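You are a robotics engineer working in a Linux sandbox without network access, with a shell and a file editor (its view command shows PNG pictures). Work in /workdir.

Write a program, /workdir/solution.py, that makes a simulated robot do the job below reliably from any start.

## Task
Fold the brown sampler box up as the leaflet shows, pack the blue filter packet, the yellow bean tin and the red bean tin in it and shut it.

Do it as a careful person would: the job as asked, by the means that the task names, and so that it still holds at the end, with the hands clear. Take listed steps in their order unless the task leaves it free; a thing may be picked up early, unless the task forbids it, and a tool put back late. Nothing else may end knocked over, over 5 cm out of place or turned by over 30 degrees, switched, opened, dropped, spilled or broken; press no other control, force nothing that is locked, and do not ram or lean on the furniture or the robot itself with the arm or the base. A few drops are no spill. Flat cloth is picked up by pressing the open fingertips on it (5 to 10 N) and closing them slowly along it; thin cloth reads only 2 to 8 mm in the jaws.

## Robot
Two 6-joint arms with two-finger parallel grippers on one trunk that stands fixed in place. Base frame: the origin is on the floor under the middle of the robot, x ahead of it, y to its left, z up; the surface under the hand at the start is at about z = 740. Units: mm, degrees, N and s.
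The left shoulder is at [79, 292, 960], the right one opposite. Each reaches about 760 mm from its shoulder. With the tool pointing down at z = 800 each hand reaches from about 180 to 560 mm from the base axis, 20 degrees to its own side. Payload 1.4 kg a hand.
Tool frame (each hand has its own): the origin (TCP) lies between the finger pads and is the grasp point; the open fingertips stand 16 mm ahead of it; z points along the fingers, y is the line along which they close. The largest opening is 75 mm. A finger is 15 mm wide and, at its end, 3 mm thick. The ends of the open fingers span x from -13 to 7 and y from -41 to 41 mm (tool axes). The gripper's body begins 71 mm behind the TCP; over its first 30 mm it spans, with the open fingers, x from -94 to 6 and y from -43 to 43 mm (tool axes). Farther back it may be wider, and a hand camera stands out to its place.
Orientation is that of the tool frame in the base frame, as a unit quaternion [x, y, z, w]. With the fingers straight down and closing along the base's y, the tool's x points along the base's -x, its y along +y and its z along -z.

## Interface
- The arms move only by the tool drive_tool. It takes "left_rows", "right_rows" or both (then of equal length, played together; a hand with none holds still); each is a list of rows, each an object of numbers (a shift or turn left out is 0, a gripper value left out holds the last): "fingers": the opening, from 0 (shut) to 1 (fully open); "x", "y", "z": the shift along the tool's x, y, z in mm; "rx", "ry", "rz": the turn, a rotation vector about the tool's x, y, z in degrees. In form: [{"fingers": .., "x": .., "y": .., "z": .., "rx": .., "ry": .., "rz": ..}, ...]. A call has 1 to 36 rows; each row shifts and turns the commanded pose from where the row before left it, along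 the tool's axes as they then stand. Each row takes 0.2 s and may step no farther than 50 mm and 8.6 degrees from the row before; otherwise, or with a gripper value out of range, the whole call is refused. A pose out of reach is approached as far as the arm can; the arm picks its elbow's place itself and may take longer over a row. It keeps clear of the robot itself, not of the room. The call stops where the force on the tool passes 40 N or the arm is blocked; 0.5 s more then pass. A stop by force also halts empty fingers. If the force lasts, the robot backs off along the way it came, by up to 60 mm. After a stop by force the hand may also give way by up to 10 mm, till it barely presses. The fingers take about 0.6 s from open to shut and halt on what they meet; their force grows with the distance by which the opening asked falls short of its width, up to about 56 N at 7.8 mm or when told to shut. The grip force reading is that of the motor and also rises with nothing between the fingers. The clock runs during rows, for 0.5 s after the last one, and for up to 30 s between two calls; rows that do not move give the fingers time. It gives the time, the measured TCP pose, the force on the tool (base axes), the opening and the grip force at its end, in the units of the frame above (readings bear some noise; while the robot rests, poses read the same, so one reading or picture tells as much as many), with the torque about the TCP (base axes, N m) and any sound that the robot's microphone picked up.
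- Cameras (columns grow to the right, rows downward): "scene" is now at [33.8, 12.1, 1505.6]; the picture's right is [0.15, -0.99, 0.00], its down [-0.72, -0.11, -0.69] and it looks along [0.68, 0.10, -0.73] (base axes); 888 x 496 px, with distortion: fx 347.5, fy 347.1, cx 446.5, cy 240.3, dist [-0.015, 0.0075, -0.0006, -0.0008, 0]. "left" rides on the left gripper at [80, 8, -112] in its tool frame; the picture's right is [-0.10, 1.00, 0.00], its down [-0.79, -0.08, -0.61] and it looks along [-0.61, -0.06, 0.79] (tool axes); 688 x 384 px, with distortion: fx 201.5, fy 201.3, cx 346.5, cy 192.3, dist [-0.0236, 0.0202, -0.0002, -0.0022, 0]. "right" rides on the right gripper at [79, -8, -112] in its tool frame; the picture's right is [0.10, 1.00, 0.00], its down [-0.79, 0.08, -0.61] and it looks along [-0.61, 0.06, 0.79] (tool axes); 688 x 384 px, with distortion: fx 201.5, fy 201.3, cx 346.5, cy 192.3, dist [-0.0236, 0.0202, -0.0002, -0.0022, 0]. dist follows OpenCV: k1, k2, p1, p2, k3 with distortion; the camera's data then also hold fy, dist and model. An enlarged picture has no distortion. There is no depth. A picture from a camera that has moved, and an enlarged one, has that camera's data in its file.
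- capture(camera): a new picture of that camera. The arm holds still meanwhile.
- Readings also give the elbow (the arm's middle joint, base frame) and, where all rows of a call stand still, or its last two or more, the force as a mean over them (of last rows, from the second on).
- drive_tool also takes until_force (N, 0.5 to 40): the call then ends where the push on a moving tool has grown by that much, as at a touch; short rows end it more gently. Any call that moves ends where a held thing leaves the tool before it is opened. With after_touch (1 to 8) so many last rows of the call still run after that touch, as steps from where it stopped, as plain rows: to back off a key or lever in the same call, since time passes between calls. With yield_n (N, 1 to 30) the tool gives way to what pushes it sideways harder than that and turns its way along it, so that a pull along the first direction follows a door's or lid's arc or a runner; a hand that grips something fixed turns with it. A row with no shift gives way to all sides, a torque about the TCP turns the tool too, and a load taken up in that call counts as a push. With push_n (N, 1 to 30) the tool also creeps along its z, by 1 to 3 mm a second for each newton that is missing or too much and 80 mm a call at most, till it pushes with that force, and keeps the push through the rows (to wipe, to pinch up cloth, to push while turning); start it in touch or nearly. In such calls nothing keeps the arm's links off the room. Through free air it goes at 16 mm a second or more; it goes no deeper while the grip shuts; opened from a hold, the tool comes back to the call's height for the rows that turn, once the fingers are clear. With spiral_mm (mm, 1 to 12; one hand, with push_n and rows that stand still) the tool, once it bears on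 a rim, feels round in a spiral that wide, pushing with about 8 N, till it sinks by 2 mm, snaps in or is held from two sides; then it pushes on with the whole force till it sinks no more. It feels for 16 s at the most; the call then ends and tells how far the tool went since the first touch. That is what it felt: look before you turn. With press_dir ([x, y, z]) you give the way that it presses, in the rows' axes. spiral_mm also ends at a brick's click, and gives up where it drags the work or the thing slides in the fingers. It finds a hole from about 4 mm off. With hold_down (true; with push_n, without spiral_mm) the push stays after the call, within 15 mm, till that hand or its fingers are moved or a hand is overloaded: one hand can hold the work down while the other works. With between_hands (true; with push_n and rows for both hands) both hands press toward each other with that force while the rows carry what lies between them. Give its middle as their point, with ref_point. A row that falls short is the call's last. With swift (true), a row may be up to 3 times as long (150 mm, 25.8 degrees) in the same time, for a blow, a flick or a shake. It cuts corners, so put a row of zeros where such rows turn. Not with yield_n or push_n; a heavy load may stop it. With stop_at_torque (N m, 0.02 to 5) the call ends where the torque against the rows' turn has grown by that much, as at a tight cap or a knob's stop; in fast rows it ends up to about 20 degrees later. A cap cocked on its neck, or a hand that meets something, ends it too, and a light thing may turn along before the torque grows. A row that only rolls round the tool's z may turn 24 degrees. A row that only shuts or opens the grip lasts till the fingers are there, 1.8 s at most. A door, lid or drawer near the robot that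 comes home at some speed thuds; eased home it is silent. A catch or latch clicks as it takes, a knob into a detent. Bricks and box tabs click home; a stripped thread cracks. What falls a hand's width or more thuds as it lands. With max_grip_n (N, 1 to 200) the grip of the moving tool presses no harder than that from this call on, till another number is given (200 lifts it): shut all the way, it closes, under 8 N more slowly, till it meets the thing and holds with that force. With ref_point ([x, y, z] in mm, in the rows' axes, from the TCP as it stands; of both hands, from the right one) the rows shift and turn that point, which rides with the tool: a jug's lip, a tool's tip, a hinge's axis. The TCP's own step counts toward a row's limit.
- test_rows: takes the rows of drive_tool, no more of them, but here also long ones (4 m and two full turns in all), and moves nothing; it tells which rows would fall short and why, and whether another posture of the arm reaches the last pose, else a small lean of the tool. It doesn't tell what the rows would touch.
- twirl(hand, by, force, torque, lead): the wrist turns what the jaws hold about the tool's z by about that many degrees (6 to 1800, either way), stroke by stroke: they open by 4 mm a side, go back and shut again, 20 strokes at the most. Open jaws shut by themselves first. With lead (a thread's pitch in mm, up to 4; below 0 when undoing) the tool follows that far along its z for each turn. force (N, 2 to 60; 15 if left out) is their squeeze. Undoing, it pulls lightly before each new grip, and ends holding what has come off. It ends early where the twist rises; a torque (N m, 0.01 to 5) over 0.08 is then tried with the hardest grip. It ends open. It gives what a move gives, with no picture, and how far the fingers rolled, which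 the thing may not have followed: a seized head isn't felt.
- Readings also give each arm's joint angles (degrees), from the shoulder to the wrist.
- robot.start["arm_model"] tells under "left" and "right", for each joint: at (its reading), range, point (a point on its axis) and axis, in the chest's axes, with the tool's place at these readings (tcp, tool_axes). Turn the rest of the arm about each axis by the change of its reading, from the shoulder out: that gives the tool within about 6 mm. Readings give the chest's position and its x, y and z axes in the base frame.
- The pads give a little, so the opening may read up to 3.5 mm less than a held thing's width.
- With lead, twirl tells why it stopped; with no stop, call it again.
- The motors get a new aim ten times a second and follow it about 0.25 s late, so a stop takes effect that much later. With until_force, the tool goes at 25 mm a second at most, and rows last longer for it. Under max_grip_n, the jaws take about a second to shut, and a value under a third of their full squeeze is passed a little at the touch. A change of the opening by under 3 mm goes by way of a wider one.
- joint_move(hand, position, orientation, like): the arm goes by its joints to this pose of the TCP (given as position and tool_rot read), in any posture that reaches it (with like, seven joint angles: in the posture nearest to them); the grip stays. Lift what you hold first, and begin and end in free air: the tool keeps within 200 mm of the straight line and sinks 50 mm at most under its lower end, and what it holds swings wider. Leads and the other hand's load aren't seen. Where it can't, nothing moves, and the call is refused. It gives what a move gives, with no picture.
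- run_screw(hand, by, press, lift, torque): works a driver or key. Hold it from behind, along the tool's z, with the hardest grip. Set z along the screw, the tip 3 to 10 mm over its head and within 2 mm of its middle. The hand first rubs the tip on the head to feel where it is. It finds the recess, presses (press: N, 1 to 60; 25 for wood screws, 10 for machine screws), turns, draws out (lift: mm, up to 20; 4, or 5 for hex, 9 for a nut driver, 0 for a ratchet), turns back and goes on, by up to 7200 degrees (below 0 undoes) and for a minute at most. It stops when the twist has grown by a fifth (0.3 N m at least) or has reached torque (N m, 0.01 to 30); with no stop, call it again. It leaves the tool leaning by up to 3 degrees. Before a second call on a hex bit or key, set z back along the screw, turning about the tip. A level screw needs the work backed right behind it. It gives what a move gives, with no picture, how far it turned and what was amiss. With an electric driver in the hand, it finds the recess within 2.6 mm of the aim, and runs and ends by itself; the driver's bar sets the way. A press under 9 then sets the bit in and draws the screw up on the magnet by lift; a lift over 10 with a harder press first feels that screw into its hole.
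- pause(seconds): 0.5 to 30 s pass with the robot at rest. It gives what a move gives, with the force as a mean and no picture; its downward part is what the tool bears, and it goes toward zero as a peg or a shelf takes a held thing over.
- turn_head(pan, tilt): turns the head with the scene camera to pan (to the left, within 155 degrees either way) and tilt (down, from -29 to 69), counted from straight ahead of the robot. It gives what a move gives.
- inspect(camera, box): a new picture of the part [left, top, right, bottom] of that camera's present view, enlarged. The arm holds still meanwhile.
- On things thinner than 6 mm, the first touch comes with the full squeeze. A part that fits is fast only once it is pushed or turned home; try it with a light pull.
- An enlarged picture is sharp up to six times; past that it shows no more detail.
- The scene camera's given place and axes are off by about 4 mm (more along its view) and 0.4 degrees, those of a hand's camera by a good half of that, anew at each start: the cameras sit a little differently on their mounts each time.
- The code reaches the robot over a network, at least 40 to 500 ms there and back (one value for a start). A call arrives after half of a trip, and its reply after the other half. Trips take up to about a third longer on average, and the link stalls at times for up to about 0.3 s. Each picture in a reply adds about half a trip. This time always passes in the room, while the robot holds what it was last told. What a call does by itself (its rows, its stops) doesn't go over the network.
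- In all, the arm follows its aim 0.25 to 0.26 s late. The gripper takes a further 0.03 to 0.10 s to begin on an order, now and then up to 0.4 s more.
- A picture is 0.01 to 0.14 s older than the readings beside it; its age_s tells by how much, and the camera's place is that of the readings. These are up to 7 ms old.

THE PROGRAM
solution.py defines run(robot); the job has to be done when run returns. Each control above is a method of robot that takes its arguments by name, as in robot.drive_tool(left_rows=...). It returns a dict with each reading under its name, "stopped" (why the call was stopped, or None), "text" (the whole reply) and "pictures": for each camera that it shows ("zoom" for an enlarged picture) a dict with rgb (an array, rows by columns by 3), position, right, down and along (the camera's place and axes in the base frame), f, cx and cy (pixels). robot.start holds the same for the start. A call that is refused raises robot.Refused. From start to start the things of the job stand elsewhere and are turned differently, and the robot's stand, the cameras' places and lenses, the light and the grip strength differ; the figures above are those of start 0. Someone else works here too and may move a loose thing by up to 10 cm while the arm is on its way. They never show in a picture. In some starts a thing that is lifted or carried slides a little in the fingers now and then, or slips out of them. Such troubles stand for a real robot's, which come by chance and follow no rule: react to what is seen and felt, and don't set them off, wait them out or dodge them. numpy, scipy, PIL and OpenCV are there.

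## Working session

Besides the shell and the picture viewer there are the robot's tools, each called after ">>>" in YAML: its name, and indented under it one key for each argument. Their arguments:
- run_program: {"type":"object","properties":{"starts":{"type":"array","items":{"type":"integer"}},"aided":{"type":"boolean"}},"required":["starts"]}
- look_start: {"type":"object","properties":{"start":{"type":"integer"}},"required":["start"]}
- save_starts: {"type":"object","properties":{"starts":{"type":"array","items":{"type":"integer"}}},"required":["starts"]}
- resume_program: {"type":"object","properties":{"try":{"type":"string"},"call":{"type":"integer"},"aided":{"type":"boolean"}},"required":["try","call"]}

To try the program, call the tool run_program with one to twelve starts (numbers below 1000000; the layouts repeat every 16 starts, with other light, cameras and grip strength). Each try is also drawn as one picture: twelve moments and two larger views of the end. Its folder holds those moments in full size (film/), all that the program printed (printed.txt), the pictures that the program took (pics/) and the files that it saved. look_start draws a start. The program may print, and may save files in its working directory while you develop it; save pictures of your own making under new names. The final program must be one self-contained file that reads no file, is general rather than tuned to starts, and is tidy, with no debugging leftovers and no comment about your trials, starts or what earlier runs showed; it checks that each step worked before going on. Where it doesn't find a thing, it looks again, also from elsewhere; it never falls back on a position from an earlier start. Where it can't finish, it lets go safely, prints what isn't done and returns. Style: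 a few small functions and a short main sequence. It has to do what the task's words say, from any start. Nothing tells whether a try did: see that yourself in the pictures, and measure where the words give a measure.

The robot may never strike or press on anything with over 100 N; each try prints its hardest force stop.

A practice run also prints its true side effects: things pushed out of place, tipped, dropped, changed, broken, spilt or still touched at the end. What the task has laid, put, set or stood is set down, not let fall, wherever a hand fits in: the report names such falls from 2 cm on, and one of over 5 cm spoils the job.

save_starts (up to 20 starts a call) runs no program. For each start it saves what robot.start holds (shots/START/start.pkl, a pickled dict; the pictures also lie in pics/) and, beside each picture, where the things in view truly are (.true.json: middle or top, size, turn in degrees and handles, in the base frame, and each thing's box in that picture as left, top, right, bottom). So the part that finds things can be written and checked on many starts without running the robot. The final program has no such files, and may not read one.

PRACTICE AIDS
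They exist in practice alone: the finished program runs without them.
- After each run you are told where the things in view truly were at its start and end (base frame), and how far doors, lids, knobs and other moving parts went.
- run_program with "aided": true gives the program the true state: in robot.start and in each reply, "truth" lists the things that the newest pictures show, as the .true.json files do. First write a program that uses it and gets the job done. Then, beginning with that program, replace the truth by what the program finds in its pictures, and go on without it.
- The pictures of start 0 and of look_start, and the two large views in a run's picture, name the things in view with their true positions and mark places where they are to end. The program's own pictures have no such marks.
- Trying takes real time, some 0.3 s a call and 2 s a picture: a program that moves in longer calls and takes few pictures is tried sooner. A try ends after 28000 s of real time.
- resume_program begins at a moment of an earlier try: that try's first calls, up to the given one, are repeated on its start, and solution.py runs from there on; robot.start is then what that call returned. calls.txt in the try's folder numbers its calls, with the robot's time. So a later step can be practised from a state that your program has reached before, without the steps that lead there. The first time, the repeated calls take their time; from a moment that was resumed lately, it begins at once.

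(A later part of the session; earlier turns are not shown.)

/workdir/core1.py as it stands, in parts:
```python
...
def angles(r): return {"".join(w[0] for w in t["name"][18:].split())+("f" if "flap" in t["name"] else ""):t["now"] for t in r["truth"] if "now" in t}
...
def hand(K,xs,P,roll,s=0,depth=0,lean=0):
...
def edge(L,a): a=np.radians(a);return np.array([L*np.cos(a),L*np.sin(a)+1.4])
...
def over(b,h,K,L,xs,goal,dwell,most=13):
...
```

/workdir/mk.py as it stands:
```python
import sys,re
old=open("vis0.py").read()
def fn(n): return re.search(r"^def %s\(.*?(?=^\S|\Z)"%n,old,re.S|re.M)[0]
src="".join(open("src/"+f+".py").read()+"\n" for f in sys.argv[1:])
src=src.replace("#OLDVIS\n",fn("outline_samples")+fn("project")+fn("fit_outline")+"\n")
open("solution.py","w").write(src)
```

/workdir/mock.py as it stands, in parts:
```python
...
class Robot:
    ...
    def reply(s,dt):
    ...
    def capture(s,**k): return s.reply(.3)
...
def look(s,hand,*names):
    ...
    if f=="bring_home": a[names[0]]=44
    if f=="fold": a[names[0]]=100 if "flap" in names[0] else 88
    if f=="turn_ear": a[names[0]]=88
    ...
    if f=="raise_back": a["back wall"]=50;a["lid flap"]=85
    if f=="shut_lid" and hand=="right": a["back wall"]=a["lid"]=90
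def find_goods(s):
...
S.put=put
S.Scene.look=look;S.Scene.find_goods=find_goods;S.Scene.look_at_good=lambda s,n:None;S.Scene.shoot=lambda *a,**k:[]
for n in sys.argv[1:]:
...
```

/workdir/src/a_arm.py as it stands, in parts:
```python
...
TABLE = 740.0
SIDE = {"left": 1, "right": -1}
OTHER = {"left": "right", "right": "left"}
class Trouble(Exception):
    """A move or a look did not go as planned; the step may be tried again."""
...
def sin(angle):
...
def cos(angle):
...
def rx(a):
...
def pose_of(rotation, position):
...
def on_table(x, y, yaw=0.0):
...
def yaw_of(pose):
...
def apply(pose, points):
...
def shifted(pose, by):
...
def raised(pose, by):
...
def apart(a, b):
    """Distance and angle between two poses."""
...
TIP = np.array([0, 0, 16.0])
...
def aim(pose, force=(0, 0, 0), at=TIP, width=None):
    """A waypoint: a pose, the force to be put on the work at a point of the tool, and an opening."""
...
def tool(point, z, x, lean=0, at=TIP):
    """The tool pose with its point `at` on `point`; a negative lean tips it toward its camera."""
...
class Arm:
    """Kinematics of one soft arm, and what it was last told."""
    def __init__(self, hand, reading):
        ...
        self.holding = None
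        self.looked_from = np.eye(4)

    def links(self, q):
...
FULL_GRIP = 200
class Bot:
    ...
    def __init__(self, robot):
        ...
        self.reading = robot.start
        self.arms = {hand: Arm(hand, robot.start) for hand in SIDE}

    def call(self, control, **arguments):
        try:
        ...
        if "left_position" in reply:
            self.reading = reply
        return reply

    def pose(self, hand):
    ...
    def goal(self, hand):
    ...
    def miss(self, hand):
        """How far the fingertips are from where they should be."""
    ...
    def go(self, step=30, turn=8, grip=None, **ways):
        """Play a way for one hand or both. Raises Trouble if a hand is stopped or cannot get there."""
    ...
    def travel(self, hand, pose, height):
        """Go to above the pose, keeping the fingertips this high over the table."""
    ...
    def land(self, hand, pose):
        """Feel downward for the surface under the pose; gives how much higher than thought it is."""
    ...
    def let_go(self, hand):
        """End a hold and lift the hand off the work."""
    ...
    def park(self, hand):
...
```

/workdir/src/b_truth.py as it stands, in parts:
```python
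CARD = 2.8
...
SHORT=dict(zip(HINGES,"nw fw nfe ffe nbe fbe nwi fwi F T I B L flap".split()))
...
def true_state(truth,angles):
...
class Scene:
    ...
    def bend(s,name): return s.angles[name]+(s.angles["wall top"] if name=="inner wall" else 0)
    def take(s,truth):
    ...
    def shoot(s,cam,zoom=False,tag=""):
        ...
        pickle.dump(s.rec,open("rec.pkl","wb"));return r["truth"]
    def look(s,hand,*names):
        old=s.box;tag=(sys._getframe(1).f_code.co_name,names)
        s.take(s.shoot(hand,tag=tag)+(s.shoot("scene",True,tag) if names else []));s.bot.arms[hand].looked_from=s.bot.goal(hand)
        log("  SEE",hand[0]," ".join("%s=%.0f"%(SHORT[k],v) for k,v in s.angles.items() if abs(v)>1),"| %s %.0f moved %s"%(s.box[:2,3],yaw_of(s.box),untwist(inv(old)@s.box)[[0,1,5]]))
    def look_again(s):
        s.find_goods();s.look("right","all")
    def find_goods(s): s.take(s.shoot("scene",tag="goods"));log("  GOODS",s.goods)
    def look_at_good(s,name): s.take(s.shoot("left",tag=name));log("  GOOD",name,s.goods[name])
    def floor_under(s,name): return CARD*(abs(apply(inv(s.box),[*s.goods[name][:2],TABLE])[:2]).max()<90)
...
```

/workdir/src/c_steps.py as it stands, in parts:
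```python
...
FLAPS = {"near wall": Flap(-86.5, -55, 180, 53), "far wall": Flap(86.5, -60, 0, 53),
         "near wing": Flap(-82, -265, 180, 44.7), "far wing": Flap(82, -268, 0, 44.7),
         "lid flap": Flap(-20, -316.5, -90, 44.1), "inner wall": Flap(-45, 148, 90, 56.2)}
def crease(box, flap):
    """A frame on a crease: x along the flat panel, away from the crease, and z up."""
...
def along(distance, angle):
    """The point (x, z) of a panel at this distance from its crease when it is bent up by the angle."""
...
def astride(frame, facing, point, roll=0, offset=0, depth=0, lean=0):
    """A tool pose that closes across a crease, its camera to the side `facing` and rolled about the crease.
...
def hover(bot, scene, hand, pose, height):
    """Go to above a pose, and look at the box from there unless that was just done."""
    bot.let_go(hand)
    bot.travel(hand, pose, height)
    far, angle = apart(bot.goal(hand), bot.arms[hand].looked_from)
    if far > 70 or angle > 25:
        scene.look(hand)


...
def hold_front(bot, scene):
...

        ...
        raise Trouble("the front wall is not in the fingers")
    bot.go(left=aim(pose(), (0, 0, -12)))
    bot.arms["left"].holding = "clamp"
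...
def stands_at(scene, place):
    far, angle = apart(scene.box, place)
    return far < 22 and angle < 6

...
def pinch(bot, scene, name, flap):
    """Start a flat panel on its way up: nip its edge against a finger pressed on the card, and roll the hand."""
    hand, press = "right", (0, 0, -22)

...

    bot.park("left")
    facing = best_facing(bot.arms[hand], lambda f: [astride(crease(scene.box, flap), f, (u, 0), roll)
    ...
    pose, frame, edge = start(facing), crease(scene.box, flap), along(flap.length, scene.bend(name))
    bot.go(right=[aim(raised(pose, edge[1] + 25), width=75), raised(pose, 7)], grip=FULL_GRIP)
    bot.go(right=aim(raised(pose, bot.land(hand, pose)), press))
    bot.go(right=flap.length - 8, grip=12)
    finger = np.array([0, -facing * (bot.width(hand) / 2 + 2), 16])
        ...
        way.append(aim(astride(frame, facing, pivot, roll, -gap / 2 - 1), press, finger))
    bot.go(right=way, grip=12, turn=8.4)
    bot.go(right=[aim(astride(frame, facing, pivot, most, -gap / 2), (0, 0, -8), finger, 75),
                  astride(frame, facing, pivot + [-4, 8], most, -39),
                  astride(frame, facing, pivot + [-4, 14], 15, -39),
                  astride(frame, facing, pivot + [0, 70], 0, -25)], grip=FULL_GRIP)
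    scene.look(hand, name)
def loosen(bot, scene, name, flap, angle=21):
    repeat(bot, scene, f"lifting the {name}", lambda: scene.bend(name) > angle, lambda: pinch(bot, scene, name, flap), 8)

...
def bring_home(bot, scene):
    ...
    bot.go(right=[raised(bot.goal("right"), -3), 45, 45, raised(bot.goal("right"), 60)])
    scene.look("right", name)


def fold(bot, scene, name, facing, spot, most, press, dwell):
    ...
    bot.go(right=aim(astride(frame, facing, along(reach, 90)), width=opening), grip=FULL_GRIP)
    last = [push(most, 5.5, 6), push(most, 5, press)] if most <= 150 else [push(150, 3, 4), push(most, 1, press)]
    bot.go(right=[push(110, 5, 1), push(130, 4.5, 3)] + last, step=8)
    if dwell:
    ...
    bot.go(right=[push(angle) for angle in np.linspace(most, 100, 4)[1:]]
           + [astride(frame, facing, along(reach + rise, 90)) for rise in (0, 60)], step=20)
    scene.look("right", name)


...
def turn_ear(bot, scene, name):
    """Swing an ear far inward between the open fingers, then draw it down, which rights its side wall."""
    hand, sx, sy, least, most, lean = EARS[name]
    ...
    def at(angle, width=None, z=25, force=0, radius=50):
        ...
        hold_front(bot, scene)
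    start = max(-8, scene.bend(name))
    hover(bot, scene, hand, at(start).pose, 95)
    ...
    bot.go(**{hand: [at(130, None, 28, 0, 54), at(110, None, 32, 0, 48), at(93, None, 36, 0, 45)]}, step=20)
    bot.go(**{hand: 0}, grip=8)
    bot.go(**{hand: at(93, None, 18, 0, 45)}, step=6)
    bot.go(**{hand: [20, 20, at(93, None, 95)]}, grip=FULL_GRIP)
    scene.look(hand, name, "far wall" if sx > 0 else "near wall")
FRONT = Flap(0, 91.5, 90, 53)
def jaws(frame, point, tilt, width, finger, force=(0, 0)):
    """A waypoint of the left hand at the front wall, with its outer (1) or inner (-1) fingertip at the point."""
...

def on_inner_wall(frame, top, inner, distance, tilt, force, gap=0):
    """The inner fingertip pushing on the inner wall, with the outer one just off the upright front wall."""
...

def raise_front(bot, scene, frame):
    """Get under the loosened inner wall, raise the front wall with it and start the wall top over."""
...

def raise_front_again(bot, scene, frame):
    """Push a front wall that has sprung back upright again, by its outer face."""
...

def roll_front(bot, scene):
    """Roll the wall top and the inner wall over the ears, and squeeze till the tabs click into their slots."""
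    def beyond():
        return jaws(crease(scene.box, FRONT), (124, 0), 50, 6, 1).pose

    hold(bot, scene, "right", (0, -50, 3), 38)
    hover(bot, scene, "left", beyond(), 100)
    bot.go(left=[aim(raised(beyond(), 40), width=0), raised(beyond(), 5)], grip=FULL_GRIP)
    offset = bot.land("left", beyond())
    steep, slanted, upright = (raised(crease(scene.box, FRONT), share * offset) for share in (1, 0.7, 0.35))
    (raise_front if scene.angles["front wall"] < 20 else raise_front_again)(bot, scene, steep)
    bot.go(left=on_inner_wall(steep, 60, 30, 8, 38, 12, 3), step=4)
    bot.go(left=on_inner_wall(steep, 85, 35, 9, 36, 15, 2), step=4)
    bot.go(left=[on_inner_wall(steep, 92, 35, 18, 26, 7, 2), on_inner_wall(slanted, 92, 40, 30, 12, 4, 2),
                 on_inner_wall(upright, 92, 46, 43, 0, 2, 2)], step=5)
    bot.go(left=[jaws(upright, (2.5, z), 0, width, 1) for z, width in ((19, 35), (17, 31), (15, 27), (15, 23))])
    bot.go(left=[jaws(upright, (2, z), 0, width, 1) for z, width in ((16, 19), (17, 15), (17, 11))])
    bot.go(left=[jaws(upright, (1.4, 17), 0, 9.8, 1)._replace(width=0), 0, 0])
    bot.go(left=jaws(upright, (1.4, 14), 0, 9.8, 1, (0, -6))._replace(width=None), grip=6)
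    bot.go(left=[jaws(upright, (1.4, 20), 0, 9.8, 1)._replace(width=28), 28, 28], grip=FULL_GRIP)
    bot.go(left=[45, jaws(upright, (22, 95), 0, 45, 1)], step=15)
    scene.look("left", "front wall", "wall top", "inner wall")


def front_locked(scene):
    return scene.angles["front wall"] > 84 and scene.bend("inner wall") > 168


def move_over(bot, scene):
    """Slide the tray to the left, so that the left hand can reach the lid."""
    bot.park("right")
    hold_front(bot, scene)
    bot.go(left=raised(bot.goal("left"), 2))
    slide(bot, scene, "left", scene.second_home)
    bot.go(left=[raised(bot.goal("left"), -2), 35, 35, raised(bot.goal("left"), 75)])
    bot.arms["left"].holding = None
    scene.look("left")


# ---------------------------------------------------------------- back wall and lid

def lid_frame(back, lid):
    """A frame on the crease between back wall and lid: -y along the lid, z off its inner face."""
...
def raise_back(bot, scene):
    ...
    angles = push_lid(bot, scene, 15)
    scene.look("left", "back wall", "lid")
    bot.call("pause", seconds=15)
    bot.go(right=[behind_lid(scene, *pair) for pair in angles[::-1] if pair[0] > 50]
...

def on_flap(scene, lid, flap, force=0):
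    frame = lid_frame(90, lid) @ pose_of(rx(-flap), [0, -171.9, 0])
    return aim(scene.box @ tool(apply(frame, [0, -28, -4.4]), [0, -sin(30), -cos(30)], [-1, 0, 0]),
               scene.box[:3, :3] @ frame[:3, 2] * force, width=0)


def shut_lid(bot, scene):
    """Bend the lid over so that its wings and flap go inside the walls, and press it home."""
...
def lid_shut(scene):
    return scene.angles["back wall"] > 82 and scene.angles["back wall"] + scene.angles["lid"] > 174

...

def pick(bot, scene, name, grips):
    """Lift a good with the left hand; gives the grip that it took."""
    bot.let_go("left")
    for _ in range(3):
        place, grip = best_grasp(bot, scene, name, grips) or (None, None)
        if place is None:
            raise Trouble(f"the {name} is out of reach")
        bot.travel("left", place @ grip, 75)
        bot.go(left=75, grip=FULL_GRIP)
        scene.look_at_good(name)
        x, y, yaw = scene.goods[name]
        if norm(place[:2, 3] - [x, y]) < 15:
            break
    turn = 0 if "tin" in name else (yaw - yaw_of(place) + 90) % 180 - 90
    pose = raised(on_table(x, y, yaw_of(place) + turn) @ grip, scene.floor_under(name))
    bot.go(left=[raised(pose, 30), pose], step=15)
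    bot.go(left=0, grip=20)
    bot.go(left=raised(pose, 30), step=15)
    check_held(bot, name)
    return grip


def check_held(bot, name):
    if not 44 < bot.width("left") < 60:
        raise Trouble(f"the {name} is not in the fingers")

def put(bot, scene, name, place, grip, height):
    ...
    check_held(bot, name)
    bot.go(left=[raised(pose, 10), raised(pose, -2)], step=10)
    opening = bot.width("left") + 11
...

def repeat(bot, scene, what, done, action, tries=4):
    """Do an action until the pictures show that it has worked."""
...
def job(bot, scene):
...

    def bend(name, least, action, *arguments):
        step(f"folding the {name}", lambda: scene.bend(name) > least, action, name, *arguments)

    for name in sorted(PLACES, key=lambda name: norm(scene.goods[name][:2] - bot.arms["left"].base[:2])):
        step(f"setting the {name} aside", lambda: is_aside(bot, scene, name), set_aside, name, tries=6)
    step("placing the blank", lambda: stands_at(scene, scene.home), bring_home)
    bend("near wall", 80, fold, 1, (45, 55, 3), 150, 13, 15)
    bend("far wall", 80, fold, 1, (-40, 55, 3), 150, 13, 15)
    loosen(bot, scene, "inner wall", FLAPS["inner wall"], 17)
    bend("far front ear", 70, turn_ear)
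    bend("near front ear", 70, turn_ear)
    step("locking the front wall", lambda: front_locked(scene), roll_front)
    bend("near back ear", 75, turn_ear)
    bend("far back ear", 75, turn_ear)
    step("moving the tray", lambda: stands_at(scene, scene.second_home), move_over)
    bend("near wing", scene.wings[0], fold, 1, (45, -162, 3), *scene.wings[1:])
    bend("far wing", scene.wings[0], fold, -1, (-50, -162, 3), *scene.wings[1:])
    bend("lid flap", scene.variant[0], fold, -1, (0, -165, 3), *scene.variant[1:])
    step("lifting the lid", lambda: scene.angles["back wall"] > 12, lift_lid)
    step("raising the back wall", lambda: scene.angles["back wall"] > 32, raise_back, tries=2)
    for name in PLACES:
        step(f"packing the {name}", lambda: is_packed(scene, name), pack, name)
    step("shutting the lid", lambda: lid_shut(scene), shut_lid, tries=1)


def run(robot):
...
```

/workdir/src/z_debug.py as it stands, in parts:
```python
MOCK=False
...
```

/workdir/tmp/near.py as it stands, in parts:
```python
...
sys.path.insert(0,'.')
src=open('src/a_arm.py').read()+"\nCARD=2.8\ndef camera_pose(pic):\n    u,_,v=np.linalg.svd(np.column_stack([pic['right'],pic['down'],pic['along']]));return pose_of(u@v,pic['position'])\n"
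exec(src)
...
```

```bash
cd /workdir; cp src/c_steps.py tmp/c_steps_052.py; cp src/a_arm.py tmp/a_arm_052.py; python3 - <<'E'
import re
p="src/c_steps.py";s=open(p).read()
def rep(a,b,n=1):
    global s
    assert s.count(a)>=1,a
    s=s.replace(a,b) if n==0 else s.replace(a,b,n)
def fn(name,new):
    global s
    m=re.search(r"^def %s\(.*?(?=^\S|\Z)"%name,s,re.S|re.M);assert m,name
    s=s[:m.start()]+(new.strip("\n")+"\n\n\n" if new else "")+s[m.end():]
fn("hold",'''
def press_on(bot, scene, hand, pose, press, corner=TIP):
    """Keep the box still by pressing the shut fingertips on it."""
    behind = shifted(raised(pose, 6), -85 * pose[:3, 2])
    bot.let_go(hand)
    bot.travel(hand, shifted(behind, [-20, 50 * SIDE[hand], 0]), pose[2, 3] - TABLE + 80)
    bot.go(**{hand: [0, behind, raised(pose, 6)]}, grip=FULL_GRIP)
    bot.go(**{hand: aim(raised(pose, bot.land(hand, pose)), (0, 0, -press), corner)})
    bot.arms[hand].holding = "press"


def hold(bot, scene, hand, spot, tilt):
    """Press on a spot of the flat card, leaning away from the other hand."""
    side, corner = SIDE[hand], (7, 0, 16)
    if bot.arms[hand].holding != spot:
        press_on(bot, scene, hand, scene.box @ tool(spot, [0, -side * sin(tilt), -cos(tilt)], [0, side, 0], at=corner),
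                 20, corner)
        bot.arms[hand].holding = spot
''')
rep('aim(pose(), (0, 0, -12))','aim(pose(), (0, 0, -19))')
rep("far < 22 and angle < 6","far < 28 and angle < 6")
# pinch with either hand
rep('hand, press = "right", (0, 0, -22)','hand, press = "left" if name == "inner wall" else "right", (0, 0, -20)')
m=re.search(r"^def pinch\(.*?(?=^def )",s,re.S|re.M);t=m[0]
t=t.replace('bot.park("left")','bot.park(OTHER[hand])')
t=t.replace('bot.go(right=[aim(raised(pose, edge[1] + 25), width=75), raised(pose, 7)], grip','bot.go(**{hand: [aim(raised(pose, edge[1] + 25), width=75), raised(pose, 7)]}, grip')
t=t.replace('bot.go(right=aim(raised(pose, bot.land(hand, pose)), press))','bot.go(**{hand: aim(raised(pose, bot.land(hand, pose)), press)})')
t=t.replace('right=flap.length - 8','**{hand: flap.length - 8}').replace('right=way','**{hand: way}')
t=t.replace('''bot.go(right=[aim(astride(frame, facing, pivot, most, -gap / 2), (0, 0, -8), finger, 75),
                  astride(frame, facing, pivot + [-4, 8], most, -39),
                  astride(frame, facing, pivot + [-4, 14], 15, -39),
                  astride(frame, facing, pivot + [0, 70], 0, -25)], grip=FULL_GRIP)''','''away = [aim(astride(frame, facing, pivot, most, -gap / 2), (0, 0, -8), finger, 75),
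            astride(frame, facing, pivot + [-4, 8], most, -39), astride(frame, facing, pivot + [-4, 14], 15, -39),
            astride(frame, facing, pivot + [0, 70], 0, -25)]
    bot.go(**{hand: away}, grip=FULL_GRIP)''')
s=s[:m.start()]+t+s[m.end():]
rep("lambda: pinch(bot, scene, name, flap), 8)","lambda: pinch(bot, scene, name, flap), 10)")
rep('''    last = [push(most, 5.5, 6), push(most, 5, press)] if most <= 150 else [push(150, 3, 4), push(most, 1, press)]
    bot.go(right=[push(110, 5, 1), push(130, 4.5, 3)] + last, step=8)''','''    bot.go(right=[push(110, 5, 1), push(130, 4.5, 3), push(148, 4, 5), push(most, press / 3.5, press)], step=8)''')
rep("start = max(-8, scene.bend(name))","start = scene.bend(name)")
rep('''    bot.go(**{hand: 0}, grip=8)
    bot.go(**{hand: at(93, None, 18, 0, 45)}, step=6)
''','''    if "front" in name:
        bot.go(**{hand: 0}, grip=8)
        bot.go(**{hand: at(93, None, 18, 0, 45)}, step=6)
''')
rep('Swing an ear far inward between the open fingers, then draw it down, which rights its side wall.','Swing an ear far inward between the open fingers. Drawing a front ear down rights its side wall.')
fn("on_inner_wall",'''
def over_front(scene, offset, tilt):
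    """The front wall's crease, corrected by the height that was felt with a steeply tilted hand."""
    return raised(crease(scene.box, FRONT), offset * min(1, 0.35 + tilt / 50))


def on_inner_wall(scene, offset, *stations):
    """A way for the inner fingertip on the inner wall, while the outer one backs the upright front wall.

    Each station gives the bends of wall top and inner wall, the fingertip's distance from the crease between
    them, the hand's tilt, and the force outward and upward.
    """
    def toward(angle):
        return np.array([-sin(angle), cos(angle)])

    way = []
    for top, inner, distance, tilt, gap, *force in np.vstack([np.linspace(a, b, 4)[1:]
                                                         for a, b in zip(stations, stations[1:])]):
        point = [gap, 54.4] + 7 * toward(top) + distance * toward(top + inner) + CARD / 2 * toward(top + inner - 90)
        width = max(19 * (tilt > 20), (gap + CARD / 2 - point[0]) / cos(tilt))
        way.append(jaws(over_front(scene, offset, tilt), point, tilt, 3.3 * round(width / 3.3 + 0.2), -1, force))
    return way
''')
fn("raise_front",'''
def raise_front(bot, scene, offset):
    """Get under the loosened inner wall, raise the front wall with it and start the wall top over."""
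    def under(radius, angle, width):
        return aim(astride(over_front(scene, offset, 50), 1, along(radius, angle), -50, -width / 2 - 3, lean=-15),
                   width=width)

    angle = scene.bend("inner wall")
    radius = 53.5 + 53.4 * cos(angle) - (53.4 * sin(angle) - 8) / 1.5
    bot.go(left=[under(120, 3.3, 0), under(radius + 2, 4, 0), under(radius + 1, 12, 0), under(radius, 22, 0),
                 under(radius, 34, 0)], step=8)
    if bot.miss("left") > 10:
        raise Trouble("the fingers did not get under the inner wall")
    bot.go(left=[under(radius, 48, 0)] + [under(radius, a, 20) for a in (62, 76, 88)], step=12)
    if scene.variant == "A":
        bot.go(left=[under(radius - 1, 72, 20), under(radius - 4, 58, 20)] + [under(69, a, 20) for a in (52, 66, 80, 94)], step=12)
        bot.go(left=on_inner_wall(scene, offset, (5, 15, 11, 50, 0, -2, -2), (12, 28, 11, 50, 0, -3.8, -3.2), (35, 28, 10, 48, 0, -3.2, -6.2)), step=4)
        bot.go(left=on_inner_wall(scene, offset, (35, 28, 10, 48, 0, -3.2, -6.2), (55, 32, 9, 42, 1, -0.6, -11), (45, 25, 9, 40, 4, -1.4, -3.8), (62, 32, 9, 38, 2, 0, -12)), step=4)
    else:
        bot.go(left=on_inner_wall(scene, offset, (0, 3, 36, 50, 0, 0, 0), (10, 18, 36, 50, 0, -2.5, -1), (28, 34, 32, 46, 1, -1.5, -4), (42, 44, 25, 42, 2, 1, -6)), step=6)
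        bot.go(left=on_inner_wall(scene, offset, (42, 44, 25, 42, 2, 1, -6), (52, 42, 16, 39, 2, 3, -9), (62, 36, 10, 38, 2, 3, -12)), step=4)
''')
fn("raise_front_again",'''
def raise_front_again(bot, scene, offset):
    """Push a front wall that has sprung back upright again, by its outer face."""
    frame, start = over_front(scene, offset, 40), scene.angles["front wall"] - 14
    way = [jaws(frame, along(50, angle), 40, 26, 1, (-2 * (angle > start), 0)) for angle in np.linspace(start, 86, 5)]
    bot.go(left=[raised(way[0].pose, 20)] + way, step=8)
    bot.go(left=jaws(frame, (3, 53), 40, 26, 1, (-2, 0)), step=4)
''')
fn("roll_front",'''
def roll_front(bot, scene):
    """Roll the wall top and the inner wall over the ears, and squeeze till the tabs click into their slots."""
    def beyond():
        return jaws(crease(scene.box, FRONT), (124, 0), 50, 6, 1).pose

    def squeeze(height, push, width=None):
        return jaws(over_front(scene, offset, 0), (1.4, height), 0, 9.8, 1, (0, -push))._replace(width=width)

    hold(bot, scene, "right", (0, -50, 3), 38)
    hover(bot, scene, "left", beyond(), 100)
    bot.go(left=[aim(raised(beyond(), 40), width=0), raised(beyond(), 5)], grip=FULL_GRIP)
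    offset, bot.clicks = bot.land("left", beyond()), 0
    (raise_front if scene.angles["front wall"] < 20 else raise_front_again)(bot, scene, offset)
    bot.go(left=on_inner_wall(scene, offset, (55, 34, 10, 38, 2, 0, -10), (85, 38, 11, 36, 2, 0, -14)), step=4)
    bot.go(left=on_inner_wall(scene, offset, (85, 38, 11, 36, 2, 0, -14), (92, 46, 16, 24, 2, 0, -13),
                              (92, 58, 22, 12, 2, 0, -11)), step=5)
    bot.go(left=on_inner_wall(scene, offset, (92, 58, 22, 12, 2, 0, -11), (92, 68, 28, 0, 2, 0, -9),
                              (92, 78, 32, 0, 2, 0, -8), (90, 86, 35, 0, 2, 0, -7)), step=5)
    if bot.miss("left") > 14:
        raise Trouble("the inner wall does not go down")
    bot.go(left=[squeeze(20, 7, 0), 0, 0])
    for height, push, grip in ((15, 6, 6), (11, 16, 12), (7, 24, 18)):
        if bot.clicks < 2:
            bot.go(left=squeeze(height, push), grip=grip)
    bot.go(left=[28, 28, squeeze(22, 0), 45, jaws(crease(scene.box, FRONT), (22, 95), 0, 45, 1)], step=15, grip=FULL_GRIP)
    scene.look("left", "front wall", "wall top", "inner wall")


def press_front(bot, scene):
    """Press on the top of a front wall that stands but has not clicked."""
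    pose = astride(crease(scene.box, FRONT), 1, (-6, 56), lean=-15)
    press_on(bot, scene, "left", pose, 24)
    bot.let_go("left")
    scene.look("left", "front wall", "wall top", "inner wall")


def lock_front(bot, scene):
    if not front_stands(scene):
        roll_front(bot, scene)
    if front_stands(scene) and bot.clicks < 2:
        press_front(bot, scene)
''')
rep("def front_locked(scene):","def front_stands(scene):")
fn("on_flap",'''
def on_flap(scene, lid, flap, force=0):
    """The shut fingers of the left hand on the outer face of the lid's flap."""
    frame = lid_frame(90, lid) @ pose_of(rx(-flap), [0, -171.9, 0])
    return aim(scene.box @ tool(apply(frame, [0, -25, 0]), SLANT, [-1, 0, 0]), scene.box[:3, :3] @ frame[:3, 2] * force)
''')
rep("def lid_frame(back, lid):","SLANT = (0, -sin(50), -cos(50))  # the way of the left fingers at the lid's flap\n\n\ndef lid_frame(back, lid):")
fn("shut_lid",'''
def tuck_lid(bot, scene):
    """Bend the lid over with one hand while the other leads its flap inside the front wall."""
    flap = scene.angles["lid flap"]
    bot.park("right")
    press_on(bot, scene, "left", scene.box @ tool([0, 82, 56], SLANT, [-1, 0, 0]), 8)
    push_lid(bot, scene, 60)
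    bot.arms["left"].holding = None
    bot.go(left=[bot.goal("left"), shifted(bot.goal("left"), [0, 30, 20]), shifted(on_flap(scene, 62, flap).pose, [0, 25, 0])])
    scene.look("left", "back wall", "lid", "lid flap")
    lag = np.clip(150 - lid_bend(scene), -4, 4)
    for stations in (((62, flap), (64, flap + 8), (66, 98), (68, 106), (70, 113)), [(lid, 115) for lid in range(72, 81, 2)]):
        bot.go(right=[behind_lid(scene, 90, lid + lag, 0, 2) for lid, _ in stations],
               left=[on_flap(scene, lid, bend, 2) for lid, bend in stations])
    bot.go(left=shifted(bot.goal("left"), -90 * bot.goal("left")[:3, 2]), step=15)
    bot.go(right=behind_lid(scene, 90, 84 + lag, 0, 3), step=6)
    if bot.miss("right") > 13:
        raise Trouble("the lid does not go in")
    press_lid(bot, scene, 5, lag)


def press_lid(bot, scene, press, lag=0):
    """Press the tucked lid level with the walls, and give its creases time to set."""
    bot.go(right=behind_lid(scene, 90, 90 + lag, 0, press), step=6)
    bot.call("pause", seconds=15)
    bot.go(right=[behind_lid(scene, 90, 90, gap) for gap in (0, 15, 40, 80)], step=8)
    bot.call("pause", seconds=3)
    scene.look("right", "back wall", "lid")


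def shut_lid(bot, scene):
    if lid_bend(scene) < 168:
        return tuck_lid(bot, scene)
    hover(bot, scene, "right", behind_lid(scene, 90, 80, 25).pose, 130)
    bot.go(right=behind_lid(scene, 90, 80, 25)._replace(width=0), grip=FULL_GRIP)
    press_lid(bot, scene, 10, 1)


def lid_bend(scene):
    return scene.angles["back wall"] + scene.angles["lid"]
''')
rep('scene.angles["back wall"] + scene.angles["lid"] > 174','lid_bend(scene) > 177')
fn("pick",'''
def pick(bot, scene, name, grips):
    """Lift a good with the left hand, watching it on the way down; gives the grip that it took."""
    bot.let_go("left")
    for _ in range(4):
        place, grip = best_grasp(bot, scene, name, grips) or (None, None)
        if place is None:
            raise Trouble(f"the {name} is out of reach")
        bot.travel("left", place @ grip, 75)
        for height in (70, 30):
            bot.go(left=aim(raised(place @ grip, height), width=75), step=15, grip=FULL_GRIP)
            scene.look_at_good(name)
            x, y, yaw = scene.goods[name]
            if norm(place[:2, 3] - [x, y]) > 15:
                break
            place = on_table(x, y, yaw_of(place) + ("tin" not in name) * ((yaw - yaw_of(place) + 90) % 180 - 90))
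        else:
            pose = raised(place @ grip, scene.floor_under(name))
            bot.go(left=[raised(pose, 25), pose], step=7)
            bot.go(left=0, grip=20)
            bot.go(left=raised(pose, 30), step=15)
            check_held(bot, name)
            return grip
    raise Trouble(f"the {name} does not stay put")
''')
rep("raised(pose, 10), raised(pose, -2)]","raised(pose, 12), raised(pose, 1)]")
m=re.search(r"    def bend\(name, least.*?(?=\n\ndef run)",s,re.S)
s=s[:m.start()]+'''    def bend(name, least, action, *arguments):
        aims = iter(least - 1.5 * np.arange(5))
        step(f"folding the {name}", lambda: scene.bend(name) > next(aims), action, name, *arguments)

    for name in sorted(PLACES, key=lambda name: norm(scene.goods[name][:2] - bot.arms["left"].base[:2])):
        step(f"setting the {name} aside", lambda: is_aside(bot, scene, name), set_aside, name, tries=6)
    step("placing the blank", lambda: stands_at(scene, scene.home), bring_home)
    bend("near wall", 88, fold, 1, (45, 55, 3), 157, 17, 18)
    bend("far wall", 88, fold, 1, (-40, 55, 3), 154, 16, 15)
    loosen(bot, scene, "inner wall", FLAPS["inner wall"], 17)
    bend("far front ear", 81, turn_ear)
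    bend("near front ear", 81, turn_ear)
    step("locking the front wall", lambda: front_stands(scene), lock_front)
    bend("near back ear", 85, turn_ear)
    bend("far back ear", 85, turn_ear)
    step("moving the tray", lambda: stands_at(scene, scene.second_home), move_over)
    bend("near wing", 88, fold, 1, (45, -162, 3), 172, 6, 1.5)
    bend("far wing", 88, fold, -1, (-50, -162, 3), 172, 6, 1.5)
    bend("lid flap", 73, fold, -1, (0, -165, 3), 161, 5, 0)
    step("lifting the lid", lambda: scene.angles["back wall"] > 12, lift_lid)
    step("raising the back wall", lambda: scene.angles["back wall"] > 32, raise_back, tries=2)
    for name in PLACES:
        step(f"packing the {name}", lambda: is_packed(scene, name), pack, name)
    step("shutting the lid", lambda: lid_shut(scene), shut_lid)
'''+s[m.end():]
open(p,"w").write(s)
p="src/a_arm.py";s=open(p).read()
rep('''        self.arms = {hand: Arm(hand, robot.start) for hand in SIDE}
''','''        self.arms = {hand: Arm(hand, robot.start) for hand in SIDE}
        self.clicks = 0
''')
rep('''            self.reading = reply
''','''            self.reading = reply
        self.clicks += "".join(re.findall(r"heard:.*", reply["text"])).count("click")
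''')
open(p,"w").write(s)
p="src/b_truth.py";s=open(p).read()
s=re.sub(r"        F=\{102.*?s\.wings,s\.variant=W\[w\],F\[f\]\n",'        w=f=s.variant="BABBABBABBBABBAB"[s.layout]\n',s,flags=re.S)
open(p,"w").write(s)
p="src/z_debug.py";s=open(p).read()
rep('''def repeat(''','''            if not MOCK and f.f_code.co_name in("raise_front","raise_front_again","roll_front","tuck_lid") and "left" in kw and f.f_lineno-f.f_code.co_firstlineno>11:
                A=dict(s.scene.angles);true_state(s.robot.capture(camera="left")["truth"],A);s.n+=1
                log("    PEEK"," ".join("%s=%.0f"%(SHORT[k],A[k]) for k in(("back wall","lid","lid flap") if "lid" in f.f_code.co_name else("near wall","far wall","front wall","wall top","inner wall"))))
def repeat(''')
open(p,"w").write(s)
s=open("mock.py").read()
rep('if f=="shut_lid" and hand=="right"','if f=="tuck_lid": a["back wall"]=90;a["lid"]=58\n    if f=="press_lid"')
rep('a[names[0]]=100 if "flap" in names[0] else 88','a[names[0]]=80 if "flap" in names[0] else 89')
open("mock.py","w").write(s)
E
python3 mk.py a_arm b_truth c_steps z_debug; (python3 mock.py 4 5 10 2>&1 | grep -v "  put" | cut -c1-150) 
```

```text
START 4
  t 750 calls 360
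   ('folding the far wall', 'clamp') wrists 646 joint 2 (J4) tipped 3 minx 454
   ('folding the far wing', 'clamp') wrists 721 joint 2 (J4) tipped 0 minx 468
START 5
  t 747 calls 359
   ('folding the far wall', 'clamp') wrists 643 joint 3 (J4) tipped 1 minx 442
START 10
  t 749 calls 359
   ('folding the near back ear', 'turn_ear') wrists 165 joint 19 (J6) tipped 0 minx 162
```

```bash
cd /workdir; grep -h "SEE" runs/05[12]_start*/log.txt | sed 's/.*moved//; s/[][]//g' | awk '{d=sqrt($1*$1+$2*$2); if(d>25) n++; t++} END{print n" of "t" looks moved >25"}'; python3 - <<'E'
import re,glob
for f in sorted(glob.glob("runs/05[12]_start*/log.txt")):
    last=""
    for l in open(f):
        m=re.search(r"\.(\w+):\d+",l)
        if m: last=m[1]
        if "SEE" in l:
            v=[float(x) for x in re.findall(r"-?[\d.]+",l.split("moved")[1])]
            if (v[0]**2+v[1]**2)**.5>25: print(f[5:16],last,v,end="; ")
p="src/c_steps.py";s=open(p).read()
def rep(a,b):
    global s
    assert a in s,a
    s=s.replace(a,b)
rep('''    """Go to above a pose, and look at the box from there unless that was just done."""
    bot.let_go(hand)
    bot.travel(hand, pose, height)
    far, angle = apart(bot.goal(hand), bot.arms[hand].looked_from)
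    if far > 70 or angle > 25:
        scene.look(hand)
''','''    """Go to above a pose, and make sure that the box has not been moved meanwhile."""
    bot.let_go(hand)
    bot.travel(hand, pose, height)
    if not scene.unmoved():
        raise Trouble("the box has moved")
''')
rep('''    scene.look("right", name)
    frame = crease(scene.box, flap)''','''    scene.glance(name)
    frame = crease(scene.box, flap)''')
rep('''for rise in (0, 60)], step=20)
''','''for rise in (0, 60)], step=20)
    bot.let_go("left")
''')
rep('''    scene.look("left", "back wall", "lid")
    bot.call("pause", seconds=15)''','''    bot.call("pause", seconds=15)''')
rep('scene.look("left", "back wall", "lid", "lid flap")','scene.glance("back wall", "lid")')
s=re.sub(r'scene\.look\((hand|"left"|"right")(, )?','scene.look(',s)
open(p,"w").write(s)
p="src/a_arm.py";s=open(p).read()
rep("        self.looked_from = np.eye(4)\n","")
open(p,"w").write(s)
p="src/b_truth.py";s=open(p).read()
rep('''    def look(s,hand,*names):
        old=s.box;tag=(sys._getframe(1).f_code.co_name,names)
        s.take(s.shoot(hand,tag=tag)+(s.shoot("scene",True,tag) if names else []));s.bot.arms[hand].looked_from=s.bot.goal(hand)
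        log("  SEE",hand[0],''','''    def look(s,*names):
        for h in ("right","left"):
            if not s.bot.arms[h].holding: s.bot.park(h)
        s.glance(*names,who=2)
    def unmoved(s):
        old=s.box;s.take(s.shoot("scene",True,("hover",())));return apart(old,s.box)[0]<12
    def glance(s,*names,who=1):
        old=s.box;tag=(sys._getframe(who).f_code.co_name+"?"*(who==1),names)
        s.take(s.shoot("scene",True,tag))
        log("  SEE",''')
rep('s.look("right","all")','s.look("all")')
open(p,"w").write(s)
s=open("mock.py").read()
rep('''def look(s,hand,*names):
    f=sys._getframe(1).f_code.co_name;a=s.angles;s.bot.arms[hand].looked_from=s.bot.goal(hand)''','''def look(s,*names,who=1):
    f=sys._getframe(who).f_code.co_name;a=s.angles''')
rep("S.Scene.look=look;","S.Scene.glance=look;")
open("mock.py","w").write(s)
E
echo; python3 mk.py a_arm b_truth c_steps z_debug; (python3 mock.py 4 13 2>&1 | grep -v "  put" | cut -c1-150); grep -n "scene.look\|glance" src/c_steps.py | cut -c1-100
```

```text
1 of 794 looks moved >25
052_start12 shut_lid [2.4, -25.0, -0.1]; 
START 4
  t 810 calls 393
   ('folding the far wall', 'clamp') wrists 735 joint 2 (J4) tipped 3 minx 454
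   ('folding the far wing', 'clamp') wrists 731 joint 2 (J4) tipped 0 minx 468
START 13
  t 809 calls 392
   ('folding the far wall', 'clamp') wrists 733 joint 3 (J4) tipped 1 minx 442
120:    scene.look(name)
166:    scene.look(name)
181:    scene.glance(name)
191:    scene.look(name)
230:    scene.look(name, "far wall" if sx > 0 else "near wall")
320:    scene.look("front wall", "wall top", "inner wall")
328:    scene.look("front wall", "wall top", "inner wall")
350:    scene.look()
379:    scene.look("back wall", "lid")
412:    scene.look("back wall", "lid")
429:    scene.glance("back wall", "lid")
447:    scene.look("back wall", "lid")
534:            scene.look_at_good(name)
563:    scene.look_at_good(name)
609:            scene.look_again()
```

```bash
cd /workdir; sed -i 's/"BABBABBABBBABBAB"/"BABBABBABABABAAB"/' src/b_truth.py; python3 mk.py a_arm b_truth c_steps z_debug; python3 -c "import ast;ast.parse(open('solution.py').read())"
```

```text
(no output)
```

>>> run_program:
  starts: [16,17,18,20,21,22,24,25,26,29,30,31]
  aided: true

```text
start 16: the program ran to its end; ended at 898 s after 530 calls; force stops 1, the hardest at 40 N; side effects: none; picture: runs/053_start16/film.png
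truly, at the start (base frame, mm): brown sampler box middle [498.0, -94.0, 741.0], turned 160.0 degrees; blue filter packet middle [612.0, 196.0, 749.0], turned -138.0 degrees; brown sampler box inside top [497.0, -96.0, 743.0], turned 160.0 degrees; yellow bean tin middle [403.0, 151.0, 750.0], turned 87.0 degrees; red bean tin middle [701.0, 77.0, 750.0], turned -99.0 degrees; brown sampler box right back ear middle [352.0, -167.0, 741.0], turned to 0.0 degrees (shut 90.0, open 0.0); brown sampler box right side middle [391.0, -56.0, 741.0], turned to 0.0 degrees (shut 90.0, open 0.0); brown sampler box right lid wing middle [322.0, -281.0, 741.0], turned to 0.0 degrees (shut 90.0, open 0.0); brown sampler box back wall middle [458.0, -205.0, 741.0], turned to -0.0 degrees (shut 90.0, open 0.0); brown sampler box lid middle [420.0, -312.0, 741.0], turned to 0.0 degrees (shut 90.0, open 0.0); brown sampler box right front ear middle [431.0, 55.0, 741.0], turned to -0.0 degrees (shut 90.0, open 0.0); brown sampler box front wall middle [538.0, 17.0, 741.0], turned to -0.0 degrees (shut 90.0, open 0.0); brown sampler box left back ear middle [565.0, -243.0, 741.0], turned to 0.0 degrees (shut 90.0, open 0.0); brown sampler box lid flap middle [384.0, -414.0, 741.0], turned to 0.0 degrees (shut 90.0, open 0.0); brown sampler box left side middle [605.0, -132.0, 741.0], turned to 0.0 degrees (shut 90.0, open 0.0); brown sampler box wall top middle [548.0, 46.0, 741.0], turned to -0.0 degrees (shut 90.0, open 0.0)
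truly, at the end (base frame, mm): brown sampler box middle [406.0, -35.0, 741.0], turned -178.0 degrees; blue filter packet middle [442.0, 276.0, 749.0], turned -138.0 degrees; brown sampler box inside top [406.0, -37.0, 743.0], turned -178.0 degrees; yellow bean tin middle [352.0, 277.0, 750.0], turned 88.0 degrees; red bean tin middle [531.0, 277.0, 750.0], turned -98.0 degrees; brown sampler box lid flap middle [416.0, -374.0, 742.0], turned to 0.0 degrees (shut 90.0, open 0.0); brown sampler box right lid wing middle [310.0, -273.0, 742.0], turned to 0.2 degrees (shut 90.0, open 0.0); brown sampler box lid middle [413.0, -266.0, 741.0], turned to -0.0 degrees (shut 90.0, open 0.0); brown sampler box right back ear middle [304.0, -148.0, 769.0], turned to -41.7 degrees (shut 90.0, open 0.0); brown sampler box left lid wing middle [516.0, -266.0, 742.0], turned to 0.5 degrees (shut 90.0, open 0.0)
truly, parts that move: brown sampler box right back ear turns from 90 (shut) to 0 (open) degrees: 0 at the start, -74.3 to 0.1 on the way, -41.7 at the end; brown sampler box right side turns from 90 (shut) to 0 (open) degrees: 0 at the start, 0 to 159.7 on the way, 91.5 at the end; brown sampler box right lid wing turns from 90 (shut) to 0 (open) degrees: 0 at the start, 0 to 0.3 on the way, 0.2 at the end; brown sampler box back wall turns from 90 (shut) to 0 (open) degrees: -0 at the start, -1 to 1.1 on the way, -0 at the end; brown sampler box lid turns from 90 (shut) to 0 (open) degrees: 0 at the start, -0.4 to 0.3 on the way, -0 at the end; brown sampler box right front ear turns from 90 (shut) to 0 (open) degrees: -0 at the start, -74.4 to 139.3 on the way, 88.4 at the end; brown sampler box front wall turns from 90 (shut) to 0 (open) degrees: -0 at the start, -0.3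 to 90.4 on the way, 51.2 at the end; brown sampler box left back ear turns from 90 (shut) to 0 (open) degrees: 0 at the start, -67.4 to 0.9 on the way, -37.6 at the end
Not done: locking the front wall

start 17: the program ran to its end; ended at 1448 s after 836 calls; force stops 2, the hardest at 54 N; side effects: none; picture: runs/053_start17/film.png
truly, at the start (base frame, mm): brown sampler box middle [494.0, -131.0, 741.0], turned 155.0 degrees; blue filter packet middle [517.0, 203.0, 749.0], turned -158.0 degrees; brown sampler box inside top [494.0, -133.0, 743.0], turned 155.0 degrees; yellow bean tin middle [377.0, 123.0, 750.0], turned -130.0 degrees; red bean tin middle [712.0, 174.0, 750.0], turned -141.0 degrees; brown sampler box right back ear middle [343.0, -191.0, 741.0], turned to 0.0 degrees (shut 90.0, open 0.0); brown sampler box right side middle [392.0, -84.0, 741.0], turned to 0.0 degrees (shut 90.0, open 0.0); brown sampler box back wall middle [445.0, -239.0, 741.0], turned to -0.0 degrees (shut 90.0, open 0.0); brown sampler box right lid wing middle [303.0, -301.0, 741.0], turned to 0.0 degrees (shut 90.0, open 0.0); brown sampler box lid middle [398.0, -341.0, 741.0], turned to 0.0 degrees (shut 90.0, open 0.0); brown sampler box right front ear middle [441.0, 23.0, 741.0], turned to -0.0 degrees (shut 90.0, open 0.0); brown sampler box left back ear middle [548.0, -285.0, 741.0], turned to 0.0 degrees (shut 90.0, open 0.0); brown sampler box front wall middle [544.0, -24.0, 741.0], turned to -0.0 degrees (shut 90.0, open 0.0); brown sampler box left side middle [597.0, -179.0, 741.0], turned to -0.0 degrees (shut 90.0, open 0.0); brown sampler box left lid wing middle [490.0, -387.0, 741.0], turned to 0.0 degrees (shut 90.0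, open 0.0); brown sampler box wall top middle [557.0, 3.0, 741.0], turned to -0.0 degrees (shut 90.0, open 0.0)
truly, at the end (base frame, mm): brown sampler box middle [434.0, 42.0, 741.0], turned -180.0 degrees; blue filter packet middle [397.0, 73.0, 752.0], turned -90.0 degrees; brown sampler box inside top [434.0, 40.0, 743.0], turned -180.0 degrees; yellow bean tin middle [476.0, 71.0, 753.0], turned -61.0 degrees; red bean tin middle [433.0, 2.0, 753.0], turned 120.0 degrees; brown sampler box wall top middle [434.0, 130.0, 794.0], turned to 93.7 degrees (shut 90.0, open 0.0)
truly, parts that move: brown sampler box right back ear turns from 90 (shut) to 0 (open) degrees: 0 at the start, -75.9 to 143.8 on the way, 87.9 at the end; brown sampler box right side turns from 90 (shut) to 0 (open) degrees: 0 at the start, 0 to 160.1 on the way, 90.9 at the end; brown sampler box back wall turns from 90 (shut) to 0 (open) degrees: -0 at the start, -2.1 to 90.5 on the way, 49.4 at the end; brown sampler box right lid wing turns from 90 (shut) to 0 (open) degrees: 0 at the start, 0 to 165.3 on the way, 91.4 at the end; brown sampler box lid turns from 90 (shut) to 0 (open) degrees: 0 at the start, -1.5 to 79.5 on the way, 46.4 at the end; brown sampler box right front ear turns from 90 (shut) to 0 (open) degrees: -0 at the start, -75.9 to 146 on the way, 89.6 at the end; brown sampler box left back ear turns from 90 (shut) to 0 (open) degrees: 0 at the start, -65.7 to 158.7 on the way, 94 at the end; brown sampler box front wall turns from 90 (shut) to 0 (open) degrees: -0 at the start, -0.3 to 90.5 on the way, 89.5 at the end
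Not done: shutting the lid

start 18: the program ran to its end; ended at 831 s after 492 calls; force stops 1, the hardest at 49 N; side effects: none; picture: runs/053_start18/film.png
truly, at the start (base frame, mm): brown sampler box middle [390.0, -216.0, 741.0], turned -175.0 degrees; blue filter packet middle [563.0, 48.0, 749.0], turned -23.0 degrees; brown sampler box inside top [390.0, -217.0, 743.0], turned -175.0 degrees; yellow bean tin middle [298.0, 60.0, 750.0], turned 102.0 degrees; red bean tin middle [442.0, 153.0, 750.0], turned -61.0 degrees; brown sampler box right front ear middle [268.0, -108.0, 741.0], turned to -0.0 degrees (shut 90.0, open 0.0); brown sampler box front wall middle [380.0, -98.0, 741.0], turned to -0.0 degrees (shut 90.0, open 0.0); brown sampler box right side middle [277.0, -225.0, 741.0], turned to 0.0 degrees (shut 90.0, open 0.0); brown sampler box wall top middle [378.0, -68.0, 741.0], turned to -0.0 degrees (shut 90.0, open 0.0); brown sampler box inner wall middle [376.0, -39.0, 741.0], turned to -0.0 degrees (shut 90.0, open 0.0); brown sampler box left front ear middle [493.0, -89.0, 741.0], turned to -0.0 degrees (shut 90.0, open 0.0); brown sampler box right back ear middle [287.0, -342.0, 741.0], turned to 0.0 degrees (shut 90.0, open 0.0); brown sampler box left side middle [503.0, -207.0, 741.0], turned to 0.0 degrees (shut 90.0, open 0.0); brown sampler box back wall middle [400.0, -334.0, 741.0], turned to -0.0 degrees (shut 90.0, open 0.0); brown sampler box left back ear middle [512.0, -324.0, 741.0], turned to 0.0 degrees (shut 90.0, open 0.0); brown sampler box right lid wing middle [307.0, -458.0, 741.0], turned to 0.0 degrees (shut 90.0, open 0.0)
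truly, at the end (base frame, mm): brown sampler box middle [384.0, -105.0, 741.0], turned 177.0 degrees; blue filter packet middle [503.0, 277.0, 749.0], turned -23.0 degrees; brown sampler box inside top [384.0, -107.0, 743.0], turned 177.0 degrees; yellow bean tin middle [322.0, 276.0, 750.0], turned 102.0 degrees; red bean tin middle [412.0, 278.0, 750.0], turned -61.0 degrees; brown sampler box lid flap middle [367.0, -444.0, 742.0], turned to 0.0 degrees (shut 90.0, open 0.0); brown sampler box right lid wing middle [269.0, -334.0, 742.0], turned to 0.5 degrees (shut 90.0, open 0.0); brown sampler box lid middle [372.0, -336.0, 742.0], turned to -0.0 degrees (shut 90.0, open 0.0); brown sampler box right back ear middle [273.0, -210.0, 769.0], turned to -41.5 degrees (shut 90.0, open 0.0); brown sampler box left lid wing middle [475.0, -345.0, 742.0], turned to 0.3 degrees (shut 90.0, open 0.0); brown sampler box back wall middle [378.0, -223.0, 742.0], turned to 0.0 degrees (shut 90.0, open 0.0); brown sampler box left back ear middle [480.0, -223.0, 768.0], turned to -32.7 degrees (shut 90.0, open 0.0)
truly, parts that move: brown sampler box right front ear turns from 90 (shut) to 0 (open) degrees: -0 at the start, -77.2 to 147.3 on the way, 88.5 at the end; brown sampler box front wall turns from 90 (shut) to 0 (open) degrees: -0 at the start, -0.3 to 90.7 on the way, 51.5 at the end; brown sampler box right side turns from 90 (shut) to 0 (open) degrees: 0 at the start, 0 to 160.5 on the way, 91.6 at the end; brown sampler box wall top turns from 90 (shut) to 0 (open) degrees: -0 at the start, -0.1 to 60 on the way, 31.2 at the end; brown sampler box inner wall turns from 90 (shut) to 0 (open) degrees: -0 at the start, -0.1 to 135.4 on the way, 77.3 at the end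; brown sampler box left front ear turns from 90 (shut) to 0 (open) degrees: -0 at the start, -61.7 to 147 on the way, 88.5 at the end; brown sampler box right back ear turns from 90 (shut) to 0 (open) degrees: 0 at the start, -77.1 to 0.1 on the way, -41.5 at the end; brown sampler box left side turns from 90 (shut) to 0 (open) degrees: 0 at the start, 0 to 155.8 on the way, 91.6 at the end
Not done: locking the front wall

start 20: the program ran to its end; ended at 492 s after 334 calls; force stops 4, the hardest at 54 N; side effects: none; picture: runs/053_start20/film.png
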